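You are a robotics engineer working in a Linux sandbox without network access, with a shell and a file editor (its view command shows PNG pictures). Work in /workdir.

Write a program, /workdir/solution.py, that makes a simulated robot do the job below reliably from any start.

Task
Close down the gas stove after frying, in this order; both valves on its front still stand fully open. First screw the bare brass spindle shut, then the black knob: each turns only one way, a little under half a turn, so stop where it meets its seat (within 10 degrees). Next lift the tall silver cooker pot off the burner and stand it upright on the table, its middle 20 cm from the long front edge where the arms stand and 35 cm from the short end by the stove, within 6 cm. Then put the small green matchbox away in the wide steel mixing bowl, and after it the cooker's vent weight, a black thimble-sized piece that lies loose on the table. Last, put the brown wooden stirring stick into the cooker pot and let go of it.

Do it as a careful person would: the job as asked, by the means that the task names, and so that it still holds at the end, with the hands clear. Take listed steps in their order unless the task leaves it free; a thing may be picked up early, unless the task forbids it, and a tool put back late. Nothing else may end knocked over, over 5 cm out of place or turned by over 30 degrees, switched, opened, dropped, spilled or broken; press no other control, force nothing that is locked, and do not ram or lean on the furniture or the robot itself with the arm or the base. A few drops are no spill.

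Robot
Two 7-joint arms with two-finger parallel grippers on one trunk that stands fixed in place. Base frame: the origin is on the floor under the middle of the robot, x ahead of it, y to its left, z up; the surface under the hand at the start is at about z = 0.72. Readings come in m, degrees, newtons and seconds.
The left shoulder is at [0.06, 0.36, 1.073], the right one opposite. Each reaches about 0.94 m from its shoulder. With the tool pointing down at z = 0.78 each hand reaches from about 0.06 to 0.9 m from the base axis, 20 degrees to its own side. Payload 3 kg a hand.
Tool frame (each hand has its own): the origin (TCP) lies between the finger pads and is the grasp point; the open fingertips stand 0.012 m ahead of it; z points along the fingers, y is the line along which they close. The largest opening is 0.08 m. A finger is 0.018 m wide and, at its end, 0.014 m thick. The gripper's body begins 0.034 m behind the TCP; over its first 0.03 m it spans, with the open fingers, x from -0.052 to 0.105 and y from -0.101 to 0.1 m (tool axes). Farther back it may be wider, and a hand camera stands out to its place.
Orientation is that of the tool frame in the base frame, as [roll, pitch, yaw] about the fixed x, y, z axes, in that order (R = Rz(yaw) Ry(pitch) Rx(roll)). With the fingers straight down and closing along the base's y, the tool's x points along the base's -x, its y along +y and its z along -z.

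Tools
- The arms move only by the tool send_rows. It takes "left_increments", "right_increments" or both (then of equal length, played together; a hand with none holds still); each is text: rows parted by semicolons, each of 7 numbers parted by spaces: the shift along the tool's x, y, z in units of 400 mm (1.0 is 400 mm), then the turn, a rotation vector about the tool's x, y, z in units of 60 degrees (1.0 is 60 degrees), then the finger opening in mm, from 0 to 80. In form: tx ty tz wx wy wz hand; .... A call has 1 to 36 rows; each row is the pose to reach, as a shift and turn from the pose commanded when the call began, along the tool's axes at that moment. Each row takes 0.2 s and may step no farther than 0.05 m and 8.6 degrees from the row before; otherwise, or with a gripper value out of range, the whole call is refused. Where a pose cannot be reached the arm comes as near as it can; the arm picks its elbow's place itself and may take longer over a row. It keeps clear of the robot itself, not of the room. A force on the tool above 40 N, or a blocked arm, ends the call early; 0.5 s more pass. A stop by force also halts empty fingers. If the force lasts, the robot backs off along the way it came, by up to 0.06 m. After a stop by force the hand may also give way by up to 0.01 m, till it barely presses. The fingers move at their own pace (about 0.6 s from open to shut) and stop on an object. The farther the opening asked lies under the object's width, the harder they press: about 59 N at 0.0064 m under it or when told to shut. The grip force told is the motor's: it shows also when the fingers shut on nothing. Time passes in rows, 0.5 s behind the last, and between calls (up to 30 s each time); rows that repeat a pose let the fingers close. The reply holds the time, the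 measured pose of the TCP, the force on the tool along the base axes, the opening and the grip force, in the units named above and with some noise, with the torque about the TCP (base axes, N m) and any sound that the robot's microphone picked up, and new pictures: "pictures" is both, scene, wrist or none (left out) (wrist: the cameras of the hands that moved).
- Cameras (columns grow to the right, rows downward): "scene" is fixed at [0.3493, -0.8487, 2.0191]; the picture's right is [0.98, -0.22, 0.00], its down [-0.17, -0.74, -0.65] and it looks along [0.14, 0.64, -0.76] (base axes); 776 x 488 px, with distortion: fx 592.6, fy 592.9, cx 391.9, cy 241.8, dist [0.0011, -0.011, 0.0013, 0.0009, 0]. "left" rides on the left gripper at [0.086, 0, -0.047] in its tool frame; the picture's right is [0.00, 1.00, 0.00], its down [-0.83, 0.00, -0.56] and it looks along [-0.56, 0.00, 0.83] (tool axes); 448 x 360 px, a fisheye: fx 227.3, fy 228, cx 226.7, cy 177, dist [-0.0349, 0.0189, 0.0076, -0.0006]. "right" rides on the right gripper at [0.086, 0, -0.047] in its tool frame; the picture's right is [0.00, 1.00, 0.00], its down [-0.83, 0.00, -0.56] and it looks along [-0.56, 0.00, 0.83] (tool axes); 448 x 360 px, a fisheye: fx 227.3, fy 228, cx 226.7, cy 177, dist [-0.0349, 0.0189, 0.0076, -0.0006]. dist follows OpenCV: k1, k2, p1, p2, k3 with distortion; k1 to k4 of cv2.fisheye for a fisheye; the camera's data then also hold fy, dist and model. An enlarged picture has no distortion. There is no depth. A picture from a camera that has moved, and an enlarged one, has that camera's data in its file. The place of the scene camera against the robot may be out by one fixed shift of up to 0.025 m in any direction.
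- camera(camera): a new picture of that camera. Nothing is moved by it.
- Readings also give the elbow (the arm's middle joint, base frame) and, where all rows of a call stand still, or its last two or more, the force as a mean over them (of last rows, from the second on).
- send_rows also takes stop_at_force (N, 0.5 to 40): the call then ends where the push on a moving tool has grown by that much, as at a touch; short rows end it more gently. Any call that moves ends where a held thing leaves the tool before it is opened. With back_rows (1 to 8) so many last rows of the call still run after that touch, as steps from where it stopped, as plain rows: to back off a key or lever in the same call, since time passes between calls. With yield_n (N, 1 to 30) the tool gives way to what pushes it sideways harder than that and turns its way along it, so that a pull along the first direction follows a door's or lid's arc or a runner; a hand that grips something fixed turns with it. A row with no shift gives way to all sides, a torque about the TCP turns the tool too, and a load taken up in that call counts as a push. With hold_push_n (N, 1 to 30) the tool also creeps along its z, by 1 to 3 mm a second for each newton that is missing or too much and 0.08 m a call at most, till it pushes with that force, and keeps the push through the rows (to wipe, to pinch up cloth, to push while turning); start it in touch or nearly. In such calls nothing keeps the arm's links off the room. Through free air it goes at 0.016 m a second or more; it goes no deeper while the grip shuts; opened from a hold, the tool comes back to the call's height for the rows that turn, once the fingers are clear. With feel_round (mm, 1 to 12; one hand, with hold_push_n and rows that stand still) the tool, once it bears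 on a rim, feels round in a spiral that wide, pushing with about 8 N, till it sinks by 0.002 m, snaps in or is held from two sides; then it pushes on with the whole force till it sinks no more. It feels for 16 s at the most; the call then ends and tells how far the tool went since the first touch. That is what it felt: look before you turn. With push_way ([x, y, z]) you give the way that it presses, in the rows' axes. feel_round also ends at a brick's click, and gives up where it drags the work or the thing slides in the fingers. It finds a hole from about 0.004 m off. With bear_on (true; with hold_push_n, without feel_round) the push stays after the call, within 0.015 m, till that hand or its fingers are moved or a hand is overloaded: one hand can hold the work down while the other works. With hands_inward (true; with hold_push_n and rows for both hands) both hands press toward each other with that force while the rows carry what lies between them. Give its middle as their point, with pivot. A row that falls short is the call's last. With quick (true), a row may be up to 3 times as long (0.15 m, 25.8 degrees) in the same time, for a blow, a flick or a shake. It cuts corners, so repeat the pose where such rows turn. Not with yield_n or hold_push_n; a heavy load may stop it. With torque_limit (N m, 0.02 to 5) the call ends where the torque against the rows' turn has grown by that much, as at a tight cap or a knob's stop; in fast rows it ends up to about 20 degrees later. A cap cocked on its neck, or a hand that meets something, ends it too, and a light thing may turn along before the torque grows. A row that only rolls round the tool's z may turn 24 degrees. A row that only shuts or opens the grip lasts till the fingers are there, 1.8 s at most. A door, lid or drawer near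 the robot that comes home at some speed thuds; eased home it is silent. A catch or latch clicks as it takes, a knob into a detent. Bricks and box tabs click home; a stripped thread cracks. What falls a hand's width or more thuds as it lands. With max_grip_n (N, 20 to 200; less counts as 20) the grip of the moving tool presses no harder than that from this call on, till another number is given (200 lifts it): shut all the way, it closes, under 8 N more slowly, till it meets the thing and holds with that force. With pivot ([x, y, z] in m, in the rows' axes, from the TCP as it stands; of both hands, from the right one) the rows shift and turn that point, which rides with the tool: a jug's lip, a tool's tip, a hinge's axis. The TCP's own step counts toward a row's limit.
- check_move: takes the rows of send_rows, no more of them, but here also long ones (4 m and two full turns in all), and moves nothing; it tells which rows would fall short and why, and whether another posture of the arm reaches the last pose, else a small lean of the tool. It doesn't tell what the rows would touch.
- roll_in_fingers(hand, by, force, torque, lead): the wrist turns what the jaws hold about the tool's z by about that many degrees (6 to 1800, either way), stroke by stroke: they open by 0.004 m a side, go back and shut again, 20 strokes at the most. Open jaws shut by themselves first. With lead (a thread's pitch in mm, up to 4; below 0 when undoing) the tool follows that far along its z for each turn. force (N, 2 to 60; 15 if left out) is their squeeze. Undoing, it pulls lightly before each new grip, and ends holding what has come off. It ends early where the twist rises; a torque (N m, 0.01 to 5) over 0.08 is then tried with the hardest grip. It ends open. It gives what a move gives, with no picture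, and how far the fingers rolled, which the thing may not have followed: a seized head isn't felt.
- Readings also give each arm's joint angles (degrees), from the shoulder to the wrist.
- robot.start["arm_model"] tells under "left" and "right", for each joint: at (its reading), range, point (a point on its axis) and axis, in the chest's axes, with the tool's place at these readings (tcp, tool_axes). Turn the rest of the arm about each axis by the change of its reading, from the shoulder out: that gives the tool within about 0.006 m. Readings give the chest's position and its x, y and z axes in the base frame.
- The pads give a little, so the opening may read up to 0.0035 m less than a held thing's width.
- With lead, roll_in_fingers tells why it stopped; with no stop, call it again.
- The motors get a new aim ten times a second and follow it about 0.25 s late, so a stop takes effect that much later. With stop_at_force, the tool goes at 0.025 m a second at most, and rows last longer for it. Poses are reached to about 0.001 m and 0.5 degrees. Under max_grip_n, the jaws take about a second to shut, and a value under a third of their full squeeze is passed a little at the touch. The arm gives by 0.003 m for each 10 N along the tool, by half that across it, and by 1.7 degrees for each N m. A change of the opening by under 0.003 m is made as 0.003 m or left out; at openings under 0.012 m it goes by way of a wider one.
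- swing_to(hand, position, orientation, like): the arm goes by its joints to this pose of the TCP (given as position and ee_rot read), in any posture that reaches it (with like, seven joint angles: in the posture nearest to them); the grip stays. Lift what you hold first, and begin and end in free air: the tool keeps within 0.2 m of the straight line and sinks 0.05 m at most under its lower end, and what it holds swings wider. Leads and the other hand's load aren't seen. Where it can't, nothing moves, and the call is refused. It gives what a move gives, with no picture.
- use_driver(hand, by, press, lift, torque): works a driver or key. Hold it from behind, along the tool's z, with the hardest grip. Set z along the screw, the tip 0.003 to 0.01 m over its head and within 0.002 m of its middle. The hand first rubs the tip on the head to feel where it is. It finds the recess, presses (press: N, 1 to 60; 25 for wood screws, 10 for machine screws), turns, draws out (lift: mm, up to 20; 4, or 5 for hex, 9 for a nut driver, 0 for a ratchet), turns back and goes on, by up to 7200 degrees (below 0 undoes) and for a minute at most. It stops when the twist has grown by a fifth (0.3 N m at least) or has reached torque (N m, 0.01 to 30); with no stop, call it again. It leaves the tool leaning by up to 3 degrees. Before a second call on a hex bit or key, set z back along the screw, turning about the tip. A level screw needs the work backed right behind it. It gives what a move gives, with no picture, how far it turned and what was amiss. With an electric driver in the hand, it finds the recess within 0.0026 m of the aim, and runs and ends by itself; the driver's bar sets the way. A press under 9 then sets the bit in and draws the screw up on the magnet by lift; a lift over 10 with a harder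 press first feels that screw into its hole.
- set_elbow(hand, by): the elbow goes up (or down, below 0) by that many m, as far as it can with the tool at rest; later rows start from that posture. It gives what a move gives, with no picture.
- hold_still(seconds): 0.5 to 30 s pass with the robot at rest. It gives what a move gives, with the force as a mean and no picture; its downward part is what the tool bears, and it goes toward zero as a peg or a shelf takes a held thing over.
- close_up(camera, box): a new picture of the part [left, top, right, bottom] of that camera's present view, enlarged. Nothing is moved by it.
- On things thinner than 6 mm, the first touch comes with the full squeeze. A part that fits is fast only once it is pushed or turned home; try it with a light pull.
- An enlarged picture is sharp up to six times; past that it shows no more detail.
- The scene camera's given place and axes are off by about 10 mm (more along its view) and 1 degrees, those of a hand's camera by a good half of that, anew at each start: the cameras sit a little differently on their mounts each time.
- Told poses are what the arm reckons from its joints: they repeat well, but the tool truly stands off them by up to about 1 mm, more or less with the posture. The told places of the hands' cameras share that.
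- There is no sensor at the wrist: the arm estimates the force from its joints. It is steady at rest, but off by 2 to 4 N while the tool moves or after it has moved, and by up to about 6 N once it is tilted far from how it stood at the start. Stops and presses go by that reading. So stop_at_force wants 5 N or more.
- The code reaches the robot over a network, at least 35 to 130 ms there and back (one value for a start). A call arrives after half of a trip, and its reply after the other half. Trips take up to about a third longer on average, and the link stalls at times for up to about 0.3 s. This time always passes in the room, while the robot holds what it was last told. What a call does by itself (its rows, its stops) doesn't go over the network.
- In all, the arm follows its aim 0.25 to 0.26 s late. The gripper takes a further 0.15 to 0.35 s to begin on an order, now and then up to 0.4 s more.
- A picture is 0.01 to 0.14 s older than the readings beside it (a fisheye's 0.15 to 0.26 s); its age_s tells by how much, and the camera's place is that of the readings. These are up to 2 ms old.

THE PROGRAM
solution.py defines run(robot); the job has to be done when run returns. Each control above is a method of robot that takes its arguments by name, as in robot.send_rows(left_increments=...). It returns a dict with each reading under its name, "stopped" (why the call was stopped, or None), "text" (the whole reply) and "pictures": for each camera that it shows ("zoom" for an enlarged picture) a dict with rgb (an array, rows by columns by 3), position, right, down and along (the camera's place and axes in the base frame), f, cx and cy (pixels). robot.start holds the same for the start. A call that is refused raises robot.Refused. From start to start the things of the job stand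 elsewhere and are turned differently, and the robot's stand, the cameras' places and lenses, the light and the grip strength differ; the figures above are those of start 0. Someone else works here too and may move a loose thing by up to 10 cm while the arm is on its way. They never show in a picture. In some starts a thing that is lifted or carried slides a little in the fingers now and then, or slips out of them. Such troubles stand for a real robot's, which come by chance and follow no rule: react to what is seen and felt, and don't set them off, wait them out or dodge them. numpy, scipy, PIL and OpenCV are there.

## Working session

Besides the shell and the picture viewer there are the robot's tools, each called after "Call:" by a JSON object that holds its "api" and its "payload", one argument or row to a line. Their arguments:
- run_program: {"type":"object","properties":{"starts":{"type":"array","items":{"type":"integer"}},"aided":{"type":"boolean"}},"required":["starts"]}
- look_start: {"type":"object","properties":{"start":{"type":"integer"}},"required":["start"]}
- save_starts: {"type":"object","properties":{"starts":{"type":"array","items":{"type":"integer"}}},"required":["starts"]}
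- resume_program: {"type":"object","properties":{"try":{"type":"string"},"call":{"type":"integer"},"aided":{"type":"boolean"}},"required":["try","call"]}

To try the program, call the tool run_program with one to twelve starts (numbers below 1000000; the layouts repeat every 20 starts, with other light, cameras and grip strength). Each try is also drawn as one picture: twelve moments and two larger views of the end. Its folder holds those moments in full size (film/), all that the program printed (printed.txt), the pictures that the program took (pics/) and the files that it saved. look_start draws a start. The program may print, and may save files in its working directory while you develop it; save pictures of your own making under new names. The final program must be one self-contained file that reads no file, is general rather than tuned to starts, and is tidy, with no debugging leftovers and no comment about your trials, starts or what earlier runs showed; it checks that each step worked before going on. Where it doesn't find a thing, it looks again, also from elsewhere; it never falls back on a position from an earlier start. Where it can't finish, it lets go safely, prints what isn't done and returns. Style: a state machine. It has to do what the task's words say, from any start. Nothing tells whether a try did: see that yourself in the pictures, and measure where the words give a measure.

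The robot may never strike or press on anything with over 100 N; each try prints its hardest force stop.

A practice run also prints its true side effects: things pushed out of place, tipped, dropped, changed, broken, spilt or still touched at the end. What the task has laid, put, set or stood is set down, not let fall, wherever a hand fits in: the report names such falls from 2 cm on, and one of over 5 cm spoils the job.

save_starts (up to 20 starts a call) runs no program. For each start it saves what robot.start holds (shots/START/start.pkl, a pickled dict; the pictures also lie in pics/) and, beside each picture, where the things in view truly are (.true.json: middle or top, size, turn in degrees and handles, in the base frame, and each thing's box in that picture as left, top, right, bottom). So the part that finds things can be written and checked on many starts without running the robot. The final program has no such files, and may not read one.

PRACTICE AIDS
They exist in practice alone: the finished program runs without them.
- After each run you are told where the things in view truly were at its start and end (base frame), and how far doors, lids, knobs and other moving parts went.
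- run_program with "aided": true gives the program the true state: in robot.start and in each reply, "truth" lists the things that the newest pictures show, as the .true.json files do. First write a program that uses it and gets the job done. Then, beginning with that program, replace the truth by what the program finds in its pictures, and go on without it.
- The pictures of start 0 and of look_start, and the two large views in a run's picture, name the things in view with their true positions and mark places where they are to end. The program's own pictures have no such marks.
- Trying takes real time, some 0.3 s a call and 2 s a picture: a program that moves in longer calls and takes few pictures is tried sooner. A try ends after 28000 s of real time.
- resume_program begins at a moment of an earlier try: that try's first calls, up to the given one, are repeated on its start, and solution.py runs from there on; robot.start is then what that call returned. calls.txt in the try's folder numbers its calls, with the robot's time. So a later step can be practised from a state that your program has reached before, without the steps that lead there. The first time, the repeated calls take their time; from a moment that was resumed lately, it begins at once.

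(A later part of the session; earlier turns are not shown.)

View /workdir/runs/064_start343/film.png

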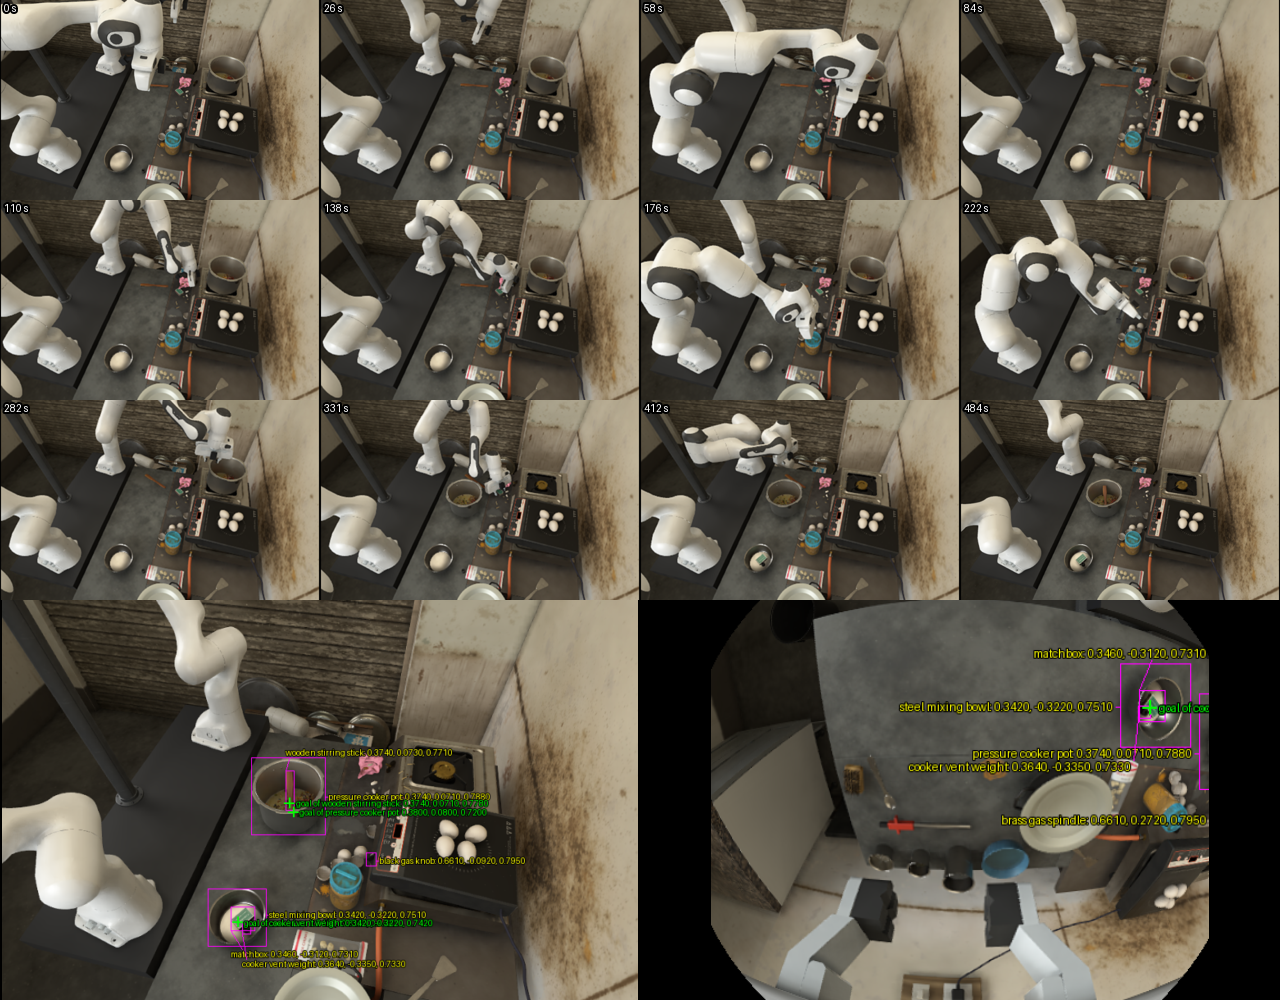

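```bash
cd /workdir && cat src/c_arm.py src/d_plan.py
```

```text
# ---------------------------------------------------------------- the arms

class Setback(Exception):
    """A step did not work out; the state machine tries it afresh."""


class NotFound(Setback):
    """A search of the whole table has missed a thing."""


Load = namedtuple("Load", "name points width axes")      # points in the tool frame; the tool's axes as it took it
UPRIGHT = [0, -19, -47, 116, -14, 78, -42]               # the joint angles of a parked arm
LEANING_BACK = [25, -35, -63, 114, -31, 85, -29]
ROW_TURN, MOST_ROWS = 5.5, 36


class Arm:
    """One arm with its gripper and its camera."""

    def __init__(self, robot, side):
        self.robot, self.side = robot, side
        self.sign = 1 if side == "left" else -1
        self.shoulder = np.array([0.06, 0.36 * self.sign, 1.073])
        self.readings = {}
        self.note(robot.start)
        self.aim = self.pose
        self.jaws = min(80.0, self.opening * 1000)
        self.mount = np.zeros(6)
        self.load = None
        self.last_view = None

    def note(self, reply):
        prefix = self.side + "_"
        self.readings.update({key[len(prefix):]: value for key, value in reply.items() if key.startswith(prefix)})

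    @property
    def pose(self):
        axes = Rotation.from_euler("xyz", self.readings["ee_rot"], degrees=True).as_matrix()
        return np.array(self.readings["position"], float), axes

    @property
    def opening(self):
        return self.readings["opening"]

    @property
    def force(self):
        return np.array(self.readings["force"], float)

    def easy_yaw(self, position):
        """The yaw that leaves the last joint in the middle of its range."""
        return heading(position - self.shoulder) - 45 * self.sign

    def strain(self, position, axes):
        """How hard a pose is for this arm: near 0 where it is easy."""
        flange = position - axes[:, 2] * 0.207 - self.shoulder
        stretch = np.linalg.norm(flange - 0.088 * unit(flange - axes[:, 2] * (flange @ axes[:, 2])))
        twist = abs(self._yaw_and_lean(position, axes)[0] - self.easy_yaw(position))
        across = max(0.0, -self.sign * position[1] - 0.1) * max(0.0, 0.35 - position[0])
        return 15 * max(0.0, 0.3 - stretch) + 15 * max(0.0, stretch - 0.63) + (twist / 140) ** 4 + 70 * across

    @property
    def holds(self):
        """The name of what the fingers still hold, or None."""
        if self.load and self.opening < self.load.width / 2:
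            self.load = None
        return self.load and self.load.name

    def _yaw_and_lean(self, position, axes):
        way = np.cross(-Z, axes[:, 2])
        size = np.linalg.norm(way)
        lean = way * math.atan2(size, -axes[2, 2]) / max(size, 1e-9)
        upright = Rotation.from_rotvec(-lean).as_matrix() @ axes
        easy = self.easy_yaw(position)
        return easy + wrap(heading(-upright[:, 0]) - easy), lean

    def _line(self, start, end, step):
        """Poses from start to end that turn the way the wrist allows and keep away from the shoulder."""
        (yaw0, lean0), (yaw1, lean1) = self._yaw_and_lean(*start), self._yaw_and_lean(*end)
        if abs(wrap(yaw1 - yaw0)) < 20:
            yaw1 = yaw0 + wrap(yaw1 - yaw0)
        parts = np.linspace(0, 1, 201)
        points = np.linspace(start[0], end[0], len(parts))
        radii = radius_from(self.shoulder, points)
        least = np.interp(parts, [0, 1], np.minimum(radii[[0, -1]], 0.38))
        points[:, :2] += (points - self.shoulder)[:, :2] * np.maximum(least / radii - 1, 0)[:, None]
        swing = math.hypot(yaw1 - yaw0, math.degrees(np.linalg.norm(lean1 - lean0)))
        lengths = np.linalg.norm(np.diff(points, axis=0), axis=1)
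        effort = np.cumsum([0, *np.maximum(lengths / step, swing / ROW_TURN / len(lengths) + 1e-9)])
        stops = np.interp(np.linspace(0, effort[-1], math.ceil(effort[-1]) + 1)[1:], effort, parts)

        def pose(part):
            lean = Rotation.from_rotvec(lean0 + (lean1 - lean0) * part).as_matrix()
            position = np.array([np.interp(part, parts, column) for column in points.T])
            return position, lean @ downward(yaw0 + (yaw1 - yaw0) * part)

        return [pose(part) for part in stops]

    def _rows(self, poses):
        origin, frame = self.aim
        rows = [[*(frame.T @ (position - origin) / 0.4),
                 *(Rotation.from_matrix(frame.T @ axes).as_rotvec(degrees=True) / 60), self.jaws]
                for position, axes in poses]
        return {self.side + "_increments": ";".join(" ".join(f"{value:.6f}" for value in row) for row in rows)}

    def reaches(self, way):
        """Whether the arm could go through these poses from where it is."""
        poses = []
        for start, end in zip([self.aim, *way], way):
            poses += self._line(start, end, 0.03)[::-5][::-1]
        try:
            text = self.robot.check_move(**self._rows(poses))["text"]
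            if 'fall short' in text: log('    cm', self.side, way[-1][0], len(poses), text[:230].replace(chr(10), ' '))  # dev
            return "fall short" not in text
        except self.robot.Refused:
            return False

    def follow(self, way, step=0.035, jaws=None, rest=0, **options):
        """Go through the poses of way; returns why the arm was stopped, or None."""
        if jaws is not None:
            self.jaws = float(np.clip(jaws, 0, 80))
        poses, last = [], self.aim
        for pose in way:
            poses += self._line(last, pose, step)
            last = pose
        poses += [last] * rest
        for first in range(0, len(poses), MOST_ROWS):
            part = poses[first:first + MOST_ROWS]
            reply = self.robot.send_rows(**self._rows(part), **options)
            self.note(reply)
            if reply['stopped']: log('stop', self.side, reply['stopped'], self.pose[0], self.force, self.opening)  # dev
            self.aim = self.pose if reply["stopped"] else part[-1]
            if reply["stopped"]:
                return reply["stopped"]
        return None

    def pass_through(self, way, **options):
        """Go through poses in free air."""
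        stopped = self.follow(way, **options)
        if stopped:
            raise Setback(f"the {self.side} arm was stopped ({stopped})")

    def is_at(self, position, axes, within):
        here, frame = self.pose
        return np.linalg.norm(here - position) < within and angle_between(frame, axes) < within * 600

    def move(self, position, axes=None, within=0.003, **options):
        """Go straight to a pose through free air, and make sure that the tool is there."""
        goal = (np.array(position, float), self.aim[1] if axes is None else axes)
        for _ in range(3):
            self.pass_through([goal], **options)
            if self.is_at(*goal, within):
                return
            log('short', self.side, goal[0], np.round((self.pose[0]-goal[0])*1000,1), round(angle_between(self.pose[1],goal[1]),1), self.readings['joint angles'])  # dev
            self.aim = self.pose
        raise Setback(f"the {self.side} arm does not reach {np.round(goal[0], 2)}")

    def way_to(self, position, axes, via=()):
        """Poses that lead to a pose at a height that clears all in front of the stove."""
        here, frame = self.aim
        points = np.vstack([hand_points(WIDEST), *([self.load.points] if self.load else [])])
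        height = STOVE_TOP + 0.012 - min((points @ frame[2]).min(), (points @ axes[2]).min())
        way = [(at_height(here, height), frame)] if here[2] < height else []
        way += [(at_height(point, height), frame) for point in via]
        if position[2] < height:
            way.append((at_height(position, height), axes))
        return way + [(position, axes)]

    def travel(self, position, axes, via=(), within=0.003, **options):
        self.pass_through(self.way_to(position, axes, via)[:-1], **options)
        self.move(position, axes, within, **options)

    def park(self, lean_back=False):
        """Go out of the way, into the usual posture or into one that leaves more room in front of the shoulder."""
        place = np.array([0.35, 0.76 * self.sign, 1.18])
        if apart(self.aim[0], place) > 0.01:
            self.pass_through(self.way_to(place, DOWN), step=0.045)
            log('park', self.side, self.readings["joint angles"])  # dev
        posture, within = (LEANING_BACK, 15) if lean_back else (UPRIGHT, 70)
        drift = np.abs(np.subtract(self.readings["joint angles"], posture)).max()
        if drift > within or not self.is_at(place, DOWN, 0.02):
            self.aim = self.pose
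            self.note(self.robot.swing_to(hand=self.side, position=list(place), orientation=[180.0, 0.0, 180.0],
                                          like=posture))
            self.aim = self.pose
            log('SWUNG', self.side, self.readings['joint angles'], self.pose[0])  # dev

    def feel_to(self, position, force, step=0.004, **options):
        """Go slowly to a position, stopping at a touch; returns by how much the tool stayed short."""
        self.follow([(position, self.aim[1])], step, stop_at_force=force, **options)
        return np.linalg.norm(self.pose[0] - position)

    def touch_down(self):
        """Feel for the table from just above it, and bring the fingertips within a millimetre of it."""
        position, axes = self.aim
        before = self.force[2]
        for depth in np.arange(1, 7) * 0.001:
            self.follow([(position - Z * depth, axes)], rest=1)
            if self.force[2] > before + 3 and self.pose[0][2] > self.aim[0][2] + 0.0005:
                break
        log('touch', depth, before, self.force[2], self.pose[0][2])  # dev
        self.follow([(at_height(position, self.pose[0][2] + 0.001), axes)])

    def open(self, width):
        self.load = None
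        self.follow([self.aim], jaws=width * 1000, rest=4)

    def shut(self, force=200):
        self.follow([self.aim], jaws=0, rest=7, max_grip_n=force)

    def look_from(self, place, axes):
        """A picture with the camera at this place, or as near to it as the arm gets."""
        self.pass_through(self.way_to(place - axes @ CAMERA_AT, axes), rest=1)
        if not self.is_at(*self.aim, 0.003):
            self.aim = self.pose
        return self.look()

    def look(self):
        self.last_view = View(self.robot.camera(camera=self.side)["pictures"][self.side], self.mount)
        return self.last_view

    def enlarge(self, view, points, least=75):
        """An enlarged picture of the part of view that holds these points, least pixels wide or more."""
        pixels = view.project(np.reshape(points, (-1, 3)))
        size = np.array(view.gray.shape[::-1])
        side = int(np.clip(np.ptp(pixels, axis=0).max(), least, size.min()))
        corner = np.clip((pixels.min(0) + pixels.max(0) - side) / 2, 0, size - side).astype(int)
        box = [int(value) for value in (*corner, *(corner + side))]
        return View(self.robot.close_up(camera=self.side, box=box)["pictures"]["zoom"], self.mount)


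# ---------------------------------------------------------------- planning

Grasp = namedtuple("Grasp", "arm position axes width opening")
Grip = namedtuple("Grip", "play slack force")    # how much wider it opens, how much its width may be off, newtons
GRIPS = {"matchbox": Grip(0.012, 0.003, 20), "weight": Grip(0.024, 0.008, 30), "stick": Grip(0.018, 0.0008, 30)}
PITCHES = (0, 14, -14, 21, -21, 30, -30)
LIFTS = (0.0, 0.03, 0.06, 0.1)


def crowding(gap):
    """The cost of passing something so closely."""
    return 100.0 if gap < 0.002 else 2 * max(0.0, 1 - gap / 0.03) ** 2


def lookout(point, axes, height):
    """The pose of a tool turned like this whose camera sees a point clear of the fingers.

    The fingers are as high as when they point straight down with the camera this high over the point.
    """
    eye, camera = axes @ unit([-0.32, 0, 1]), axes @ CAMERA_AT
    return point + eye * (height + CAMERA_AT[2] + camera[2]) / eye[2] - camera, axes


def holds_on(name, thing):
    """Where and how the fingers can close on a thing: (cost, point, yaw, width).

    The stick goes into the pot only if it is held by an end, and it should not hide the camera's view.
    """
    if name == "weight":
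        return [(0.0, thing.centre, yaw, WEIGHT_SIZE[1]) for yaw in range(0, 360, 15)]
    if name == "matchbox":
        return [(3.0, thing.centre, thing.heading + swing, BOX_SIZE[0]) if swing % 180
                else (0.0, thing.hold, thing.heading + swing, BOX_SIZE[1]) for swing in range(0, 360, 90)]
    return [(3.0 if abs(along) < 0.07 else 0.5 * ((along > 0) != (flip > 0)),
             thing.centre + level(thing.heading) * along, thing.heading + flip, width)
            for along, width in STICK_WIDTHS.items() for flip in (0, 180)]


def grasps(kitchen, arms, name, things):
    """The ways to take a thing off the table with their costs, best first; arms gives each arm's own cost."""
    found = []
    for cost, point, yaw, width in holds_on(name, things[name]):
        opening = width + GRIPS[name].play
        for pitch in PITCHES:
            axes = downward(yaw, pitch)
            hand = hand_points(opening) @ axes.T
            position = at_height(point, TABLE_Z + 0.002 - (FINGER @ axes[2]).min())
            swept = np.vstack([position + hand + Z * lift for lift in LIFTS])
            over_table = position[2] + (HAND_BODY @ axes[2]).min() - TABLE_Z
            gap = min(kitchen.gap(swept, (name,), things), 2 * over_table - 0.002)
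            room = crowding(gap) + kitchen.clutter(position + hand) / 3 + 3 * kitchen.was_blocked(axes)
            slant = abs(pitch) / (15 if name == "stick" else 40)
            for arm, own in arms.items():
                total = cost + room + slant + own + arm.strain(position, axes)
                found.append((total, Grasp(arm, position, axes, width, opening)))
    return sorted((entry for entry in found if entry[0] < 20), key=lambda entry: entry[0])


def is_handy(kitchen, arms, name, things):
    """Whether a hand gets at a thing with ease."""
    log('  handy', name, things[name].centre, round(things[name].heading), [round(c, 2) for c, _ in grasps(kitchen, arms, name, things)[:1]])  # dev
    return any(cost < min(arms.values()) + 1.5 for cost, _ in grasps(kitchen, arms, name, things))


def first_that(test, ranked, most=120):
    """The first of some ranked entries that passes a test, or None."""
    return next((entry for _, entry in islice(ranked, most) if test(entry)), None)


def spots_beside(box, bowl):
    """Places for the weight at the four sides of the matchbox in the bowl, with the cost of their narrowness."""
    spots = [level(box.heading + swing) * 0.029 for swing in range(0, 360, 90)]
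    return [(100 * max(0.0, 0.015 - side_gap("matchbox", box, spot)), bowl.centre + spot)
            for spot in spots if side_gap("matchbox", box, spot) > 0.008]


def places_in_bowl(kitchen, arm):
    """Poses that bring the held thing as low into the bowl as the hand allows, best first.

    The matchbox lies toward one side, which leaves room for the weight beside it.
    """
    bowl, load, found = kitchen.things["bowl"], arm.load, []
    hand = hand_points(load.width + RELEASE)
    spots = [(0.0, bowl.centre)] if kitchen.box_in_bowl is None else spots_beside(kitchen.box_in_bowl, bowl)
    for yaw in range(0, 360, 15):
        for pitch in PITCHES:
            axes = downward(yaw, pitch)
            held = load.points @ axes.T
            middle = held.mean(axis=0)
            if load.name == "matchbox":
                length = np.append(np.linalg.svd((held - middle)[:, :2], full_matrices=False)[2][0], 0)
                spots = [(0.0, bowl.centre + length * side) for side in (-0.011, 0.011)]
            for cost, spot in spots:
                position = at_height(spot - middle, BOWL_FLOOR - held[:, 2].min())
                position = position + Z * lift_over_wall("bowl", bowl, position + hand @ axes.T, 0.004)
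                fall = position[2] + middle[2] - SIZES[load.name][2] / 2 - BOWL_FLOOR
                tilt = np.ptp(held[:, 2]) - SIZES[load.name][2]
                gap = kitchen.gap(position + hand @ axes.T, ("bowl",))
                if fall < 0.035 and gap > 0.004:
                    room = crowding(gap) + kitchen.clutter(position + hand @ axes.T) / 2 + 3 * kitchen.was_blocked(axes)
                    found.append((cost + 100 * fall + 40 * tilt + room + arm.strain(position, axes), (position, axes)))
    return sorted(found, key=lambda entry: entry[0])


def places_in_pot(kitchen, arm):
    """Poses that stand the held stick on the pot's floor, as flat as the hand allows, best first."""
    pot, load, found = kitchen.things["pot"], arm.load, []
    hand = hand_points(load.width + RELEASE)
    side = 1 if load.points[:, 0].mean() < 0 else -1
    for yaw in range(0, 360, 15):
        for pitch in range(-10, 80, 2):
            axes = downward(yaw, side * pitch)
            held = load.points @ axes.T
            way, across = level(yaw) * side, level(yaw + 90)
            slope = np.ptp(held[:, 2])
            spot = pot.centre + way * (0.08 - (held @ way).max()) - across * (held @ across).mean()
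            position = at_height(spot, TABLE_Z + 0.005 - held[:, 2].min())
            if held[held[:, 2].argmin()] @ way > 0 and slope < 0.16 \
                    and lift_over_wall("pot", pot, position + np.vstack([hand @ axes.T, held]), 0.005) == 0:
                cost = 10 * slope + arm.strain(position, axes) + 3 * kitchen.was_blocked(axes)
                found.append((cost, (position, axes)))
                break
    return sorted(found, key=lambda entry: entry[0])


def free_places(kitchen, arm, things, takers):
    """Poses that lay the held thing where it has room and lies in the reach of a taker, best first."""
    load, found = arm.load, []
    hand = hand_points(load.width + RELEASE)
    for x in kitchen.corner[0] + np.arange(0.05, 0.31, 0.04):
        for y in kitchen.corner[1] - np.arange(0.05, 1.0, 0.04):
            for swing in range(-180, 180, 30):
                axes = turn(Z, swing - heading(load.axes[:, 1]) + 90) @ load.axes
                held = load.points @ axes.T
                position = np.array([x, y, TABLE_Z]) - at_height(held.mean(axis=0), held[:, 2].min())
                strain = arm.strain(position, axes)
                if strain > 1 or not kitchen.on_table(position + held, 0.03).all():
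                    continue
                room = min(kitchen.gap(position + held, (load.name,), things), 0.1,
                           kitchen.floor.lookup(kitchen.spare, position + held).min())
                if room > 0.03:
                    far = min(own + 10 * max(0.0, abs(apart((x, y), taker.shoulder) - 0.47) - 0.12)
                              for taker, own in takers.items())
                    cramped = 20 * max(0.0, 0.35 - apart(position, arm.shoulder))
                    way = 0.5 * apart(position, arm.aim[0])
                    found.append((strain + far + cramped + way - 10 * room, (position, axes)))
    return [(cost, (position, axes)) for cost, (position, axes) in sorted(found, key=lambda entry: entry[0])[:150]
            if kitchen.gap(position + hand @ axes.T) > 0.015
            and kitchen.clutter(position + np.vstack([hand, load.points]) @ axes.T) < 0.5]


def pot_spot(kitchen, without):
    """Where the pot is to stand: near its goal, and clear of the things around."""
    goal = kitchen.pot_goal
    others = [(name, thing) for name, thing in kitchen.things.items() if name not in ("pot", *without)]

    def room(spot):
        return min((side_gap(name, thing, spot) - POT_RADIUS for name, thing in others), default=1.0)

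    spots = [goal + level(angle) * radius for radius in (0, 0.01, 0.02, 0.03, 0.04) for angle in range(0, 360, 20)]
    best = min(spots, key=lambda spot: 0.6 * apart(spot, goal) - min(room(spot), 0.025))
    return best, room(best)


# The pads slip on the spindle where it is stiff. The edge of a finger's white shank bites
# better when it is pressed on the spindle's end; it has to lie close to the middle of that.
FINGER_EDGE = np.array([-0.0074, 0.0095, 0.0113])
EDGE_SHIFTS = (0.0, -0.001, 0.001, 0.0, -0.002, 0.002)
EDGE_PRESS, ARM_STIFFNESS = 37.5, 8000.0


def spindle_pose(tip, angle, out, point=np.zeros(3)):
    """The pose, turned round the spindle by angle, that has a point of the tool this far out from its tip."""
    axes = turn(PANEL_OUT, angle) @ facing_panel(0, 40, 0)
    return tip + PANEL_OUT * out - axes @ point, axes


# The knob sits too deep under the cooktop for a grip, so a corner of the shut
# fingers pushes its fin round: one corner for the first stroke, another for the rest.
PUSH_CORNERS = (np.array([-0.008, -0.014, 0.012]), np.array([0.008, -0.014, 0.012]))
PUSH_LEANS = np.array([[80, -23, 11, 38], [120, -27, 17, 39], [150, -29, 17, 41]], float)
LAST_LEAN = (-16, 1, 44)
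PUSH_HEIGHT = 0.021
PUSH_RADII = (0.013, 0.0145, 0.0155)     # further out gives more leverage, but less hold
SHUT_FINGERS = block((-0.008, 0.008), (-0.014, 0.014), (-0.006, 0.012), 0.001)


def push_pose(pivot, stroke, radius, angle, lead=0.0):
    """The pose whose fingertip touches the fin at this radius and angle, and presses into it by lead."""
    lean = [np.interp(angle, PUSH_LEANS[:, 0], column) for column in PUSH_LEANS.T[1:]] if stroke == 0 else LAST_LEAN
    axes, corner = facing_panel(*lean), PUSH_CORNERS[stroke]
    along, behind = dial(angle), dial(angle + 90)
    finger = (SHUT_FINGERS - corner) @ axes.T
    beside_fin = (finger @ PANEL_OUT + PUSH_HEIGHT < FIN_TOP - 0.001) & (finger @ along + radius < FIN_REACH - 0.001)
    aside = FIN_HALF_WIDTH - (finger[beside_fin] @ behind).min() - lead
    return pivot + PANEL_OUT * PUSH_HEIGHT + along * radius + behind * aside - axes @ corner, axes
```

```bash
cd /workdir && cat src/a_geometry.py src/b1_calib.py src/b2_valves.py
```

```text
"""Close down a gas stove: shut both valves, take the pot off and tidy up.

Everything is found in the pictures of the two hand cameras. The job runs as a
state machine (see Job), and each state checks its result before it hands on.
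Lengths are in metres and angles in degrees, in the robot's base frame.
"""
import math
from collections import Counter, namedtuple
from contextlib import suppress
from functools import partial
from itertools import chain, islice

import cv2
import numpy as np
from scipy.ndimage import (binary_closing, binary_opening, distance_transform_edt, gaussian_filter1d, label,
                           map_coordinates, maximum_filter, uniform_filter)
from scipy.optimize import least_squares
from scipy.spatial.transform import Rotation

X, Y, Z = np.eye(3)
DOWN = np.diag([-1.0, 1.0, -1.0])       # fingers down, camera on the robot's side
CAMERA_AT = np.array([0.086, 0.0, -0.047])
CAMERA_AXES = np.array([[0.0, -0.8264, -0.5631], [1.0, 0.0, 0.0], [0.0, -0.5631, 0.8264]])
WIDEST = 0.08

TABLE_Z = 0.72
CLUTTER_HEIGHT, STOVE_TOP = 0.145, TABLE_Z + 0.18
POT_FROM_FRONT, POT_FROM_END, POT_TOLERANCE = 0.20, 0.35, 0.055
VALVE_TRAVEL = 160.0
POT_RELEASE = 0.065                     # wide enough to clear the lugs on its rim
RELEASE = 0.009                         # how much wider the fingers open to let go
np.set_printoptions(precision=4, suppress=True, linewidth=200, legacy='1.25')  # dev
def log(*a): print(*[round(float(x), 4) if isinstance(x, float) else x for x in a], file=open('log.txt', 'a'))  # dev


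# ---------------------------------------------------------------- geometry

def unit(vector):
    return np.asarray(vector, float) / np.linalg.norm(vector)


def turn(axis, degrees):
    return Rotation.from_rotvec(unit(axis) * math.radians(degrees)).as_matrix()


def wrap(degrees, period=360.0):
    return (degrees + period / 2) % period - period / 2


def heading(vector):
    return math.degrees(math.atan2(vector[1], vector[0]))


def level(degrees):
    """The horizontal unit vector with this heading."""
    return turn(Z, degrees) @ X


def at_height(point, z):
    return np.array([point[0], point[1], z])


def apart(first, second):
    """Distance seen from above."""
    return math.hypot(first[0] - second[0], first[1] - second[1])


def radius_from(centre, points):
    return np.hypot(points[..., 0] - centre[0], points[..., 1] - centre[1])


def downward(yaw, pitch=0.0):
    """A tool that points down; a positive pitch raises its camera side."""
    return turn(Z, yaw) @ turn(Y, pitch) @ DOWN


def angle_between(first, second):
    return math.degrees(Rotation.from_matrix(first.T @ second).magnitude())


class View:
    """A picture with its camera model, corrected by the mount's error."""

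    def __init__(self, picture, mount=np.zeros(6)):
        self.rgb = np.asarray(picture["rgb"])
        self.gray = cv2.cvtColor(self.rgb, cv2.COLOR_RGB2GRAY).astype(np.float32)
        self.focal = np.array([picture["f"], picture.get("fy", picture["f"])], float)
        self.centre = np.array([picture["cx"], picture["cy"]], float)
        self.lens = np.array(picture["dist"]) if picture.get("model") == "fisheye" else None
        axes = np.stack([picture["right"], picture["down"], picture["along"]], 1)
        self.place(np.array(picture["position"], float), axes, mount)

    def place(self, position, axes, mount):
        axes = Rotation.from_matrix(axes).as_matrix()
        self.position = position + axes @ mount[:3]
        self.axes = axes @ Rotation.from_rotvec(mount[3:]).as_matrix()

    def _lens_gain(self, angle):
        return np.polyval([*self.lens[::-1], 1.0], angle * angle)

    def project(self, points):
        local = (np.asarray(points) - self.position) @ self.axes
        across, depth = local[..., :2], local[..., 2]
        if self.lens is None:
            gain = 1.0 / np.maximum(depth, 1e-6)
        else:
            radius = np.maximum(np.linalg.norm(across, axis=-1), 1e-9)
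            angle = np.arctan2(radius, depth)
            gain = angle * self._lens_gain(angle) / radius
        return across * gain[..., None] * self.focal + self.centre

    def ray(self, pixel):
        across = (np.asarray(pixel, float) - self.centre) / self.focal
        if self.lens is None:
            return self.axes @ unit([*across, 1.0])
        bent = angle = max(np.linalg.norm(across), 1e-9)
        for _ in range(8):
            angle = bent / self._lens_gain(angle)
        return self.axes @ np.array([*(across * math.sin(angle) / bent), math.cos(angle)])

    def shows(self, points):
        """Which points lie inside the picture, and not where the fingers may hide them."""
        pixels = self.project(points)
        local = (np.asarray(points) - self.position) @ self.axes
        size = np.array(self.gray.shape[::-1])
        inside = np.all((pixels > 1) & (pixels < size - 2), axis=-1)
        ahead = local[..., 2] > 0.5 * np.linalg.norm(local, axis=-1)
        return inside & ahead & (local[..., 1] < 0.3 * local[..., 2])

    def sample(self, points):
        """The colours at a grid of points."""
        pixels = np.clip(self.project(points), -1e4, 1e4).astype(np.float32)
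        return cv2.remap(self.rgb, pixels[..., 0], pixels[..., 1], cv2.INTER_LINEAR)

    def brightness(self, pixels):
        return map_coordinates(self.gray, [pixels[..., 1], pixels[..., 0]], order=1, mode="nearest")


def triangulate(origins, directions):
    """The point nearest to several rays, and by how much the worst ray misses it."""
    across = [np.eye(3) - np.outer(way, way) for way in map(unit, directions)]
    point = np.linalg.solve(sum(across), sum(m @ o for m, o in zip(across, origins)))
    return point, max(np.linalg.norm(m @ (point - o)) for m, o in zip(across, origins))


# ---------------------------------------------------------------- edges

def edge_pixels(view, points, aside, reach, signed=True):
    """Where the picture has its strongest edge near each point of a model.

    The search runs up to reach pixels along the way from points to aside; a
    signed search wants it to get brighter that way. Returns the pixels, the
    ways searched and the strengths.
    """
    pixels = view.project(points)
    ways = view.project(aside) - pixels
    along = np.gradient(pixels, axis=0)
    along /= np.linalg.norm(along, axis=1, keepdims=True)
    ways -= along * np.sum(ways * along, axis=1, keepdims=True)
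    ways /= np.linalg.norm(ways, axis=1, keepdims=True)
    steps = np.arange(-reach, reach + 0.1, 0.25)
    lines = pixels[:, None] + ways[:, None] * steps[:, None]
    profile = sum(view.brightness(lines + along[:, None] * shift) for shift in (-1.5, 0, 1.5)) / 3
    slope = gaussian_filter1d(profile, 4.0, axis=1, order=1, mode="nearest") * 4
    slope = slope if signed else np.abs(slope)
    return pixels + ways * steps[slope.argmax(axis=1), None], ways, slope.max(axis=1)


# The two borders between a finger's black pad and its white shank, in the tool
# frame, with y counted from the pad's face.
PAD_BORDERS = np.array([[[0.0081, 0.0107, -0.0050], [0.0079, 0.0107, 0.0080]],
                        [[0.0070, 0.0076, -0.0058], [-0.0070, 0.0080, -0.0055]]])
TOWARD_WHITE = np.array([[0.0, 0.0015, 0.0], [0.0, 0.0012, -0.0010]])
MOUNT_SPREAD = np.array([0.005, 0.005, 0.008] + [0.008] * 3)


def pad_borders(finger):
    """Points along the borders of one wide open finger, and with each the step onto the white."""
    for (start, end), step in zip(PAD_BORDERS, TOWARD_WHITE):
        mirror = np.array([1, finger, 1])
        yield (np.linspace(start, end, 16) + Y * WIDEST / 2) * mirror, step * mirror


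def fit_mount(views):
    """How a hand camera really sits, or None.

    views holds an enlarged picture of each wide open finger, by its side.
    """
    borders = [(view, points, step) for finger, view in views.items() for points, step in pad_borders(finger)]

    def mounted(mount):
        for view in views.values():
            view.place(CAMERA_AT, CAMERA_AXES, mount)

    def misses(mount, found):
        mounted(mount)
        return np.concatenate([np.sum((view.project(points) - pixels) * ways, axis=1)
                               for (view, points, _), (pixels, ways, _) in zip(borders, found)])

    mounted(np.zeros(6))
    grid = np.stack(np.meshgrid(*(np.arange(-most, most + 1) * 0.001 for most in (20, 20, 32)), indexing="ij"), -1)
    shifts = grid.reshape(-1, 3)
    contrast = np.zeros(len(shifts))
    for view, points, step in borders:
        seen = points[::5] - shifts[:, None] @ CAMERA_AXES.T
        white, black = (view.brightness(view.project(seen + side * step)) + 10 for side in (1, -1))
        contrast += np.clip(np.log(white / black), -0.5, 0.8).mean(axis=1)
    near = uniform_filter(contrast.reshape(grid.shape[:3]), (3, 3, 1)).ravel()
    mount = np.concatenate([shifts[(contrast + near).argmax()], np.zeros(3)])
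    for reach in (24, 8, 4):
        mounted(mount)
        found = [edge_pixels(view, points, points + step, reach) for view, points, step in borders]
        mount = least_squares(lambda m: np.concatenate([misses(m, found), 0.5 * m / MOUNT_SPREAD]),
                              mount, loss="soft_l1", f_scale=0.5, x_scale=0.001).x
    return mount if np.mean(np.abs(misses(mount, found)) < 1.5) > 0.87 else None


# ---------------------------------------------------------------- the valves

PANEL_OUT = turn(Y, 32) @ -X             # the stove's front leans back; the valves stand square to it
PANEL_UP = np.cross(Y, PANEL_OUT)
VALVE_HEIGHT = 0.068                     # of their feet over the table
SPINDLE_LENGTH, SPINDLE_RADIUS, SLOT_WIDTH = 0.022, 0.0035, 0.0018
FIN_TOP, FIN_REACH, FIN_HALF_WIDTH = 0.028, 0.018, 0.005
POINTER_RADIUS, POINTER_LENGTH, POINTER_WIDTH = 0.011, 0.011, 0.0023

Mark = namedtuple("Mark", "point angle")


def dial(angle):
    """A direction on the panel: 0 is up, and a valve shuts toward smaller angles."""
    return turn(PANEL_OUT, angle) @ PANEL_UP


def facing_panel(side, up, roll):
    """A tool that points at the panel, camera below, leaning aside and up and rolled."""
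    across = turn(PANEL_OUT, roll) @ Y
    lean = Rotation.from_rotvec(side * PANEL_UP + up * Y, degrees=True).as_matrix()
    return lean @ np.stack([np.cross(across, -PANEL_OUT), across, -PANEL_OUT], 1)


def find_mark(view, near, reach, tint, inside, size):
    """The place and the angle (to a half turn) of a pattern that lies parallel to the panel.

    tint maps colours to what stands out in the pattern; inside(along, across)
    gives the depth of a point in the pattern, and size is half its extent.
    """
    grain = 0.00015
    span, own = (np.arange(-round(half / grain), round(half / grain) + 1) * grain for half in (reach + size, size))
    patch = tint(view.sample(near + span[:, None, None] * PANEL_UP + span[:, None] * Y).astype(np.float32))
    up, aside = np.meshgrid(own, own, indexing="ij")

    def match(angle):
        cos, sin = math.cos(math.radians(angle)), math.sin(math.radians(angle))
        depth = inside(up * cos + aside * sin, aside * cos - up * sin)
        pattern = np.clip(depth / (2 * grain) + 0.5, 0, 1).astype(np.float32)
        scores = cv2.matchTemplate(patch, pattern, cv2.TM_CCOEFF_NORMED, mask=(depth > -0.002).astype(np.uint8))
        scores = np.where(np.abs(scores) <= 1, scores, 0)
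        return scores.max(), angle, np.unravel_index(scores.argmax(), scores.shape)

    _, angle, _ = max(match(angle) for angle in range(0, 180, 10))
    score, angle, (row, column) = max(match(angle + change) for change in range(-6, 7))
    if score < 0.7:
        return None
    return Mark(near + (span[row] + own[-1]) * PANEL_UP + (span[column] + own[-1]) * Y, angle)


def find_slot(view, near, reach):
    """The slotted end of the brass spindle."""
    return find_mark(view, near, reach, lambda rgb: rgb[..., 1] - rgb[..., 2],
                     lambda along, across: np.minimum(SPINDLE_RADIUS - np.hypot(along, across),
                                                      np.abs(across) - SLOT_WIDTH / 2), 0.0056)


def find_pointer(view, near, reach):
    """The white line on the knob's fin."""
    return find_mark(view, near, reach, lambda rgb: rgb.mean(axis=-1),
                     lambda along, across: np.minimum(POINTER_LENGTH / 2 - np.abs(along),
                                                      POINTER_WIDTH / 2 - np.abs(across)), 0.008)
```

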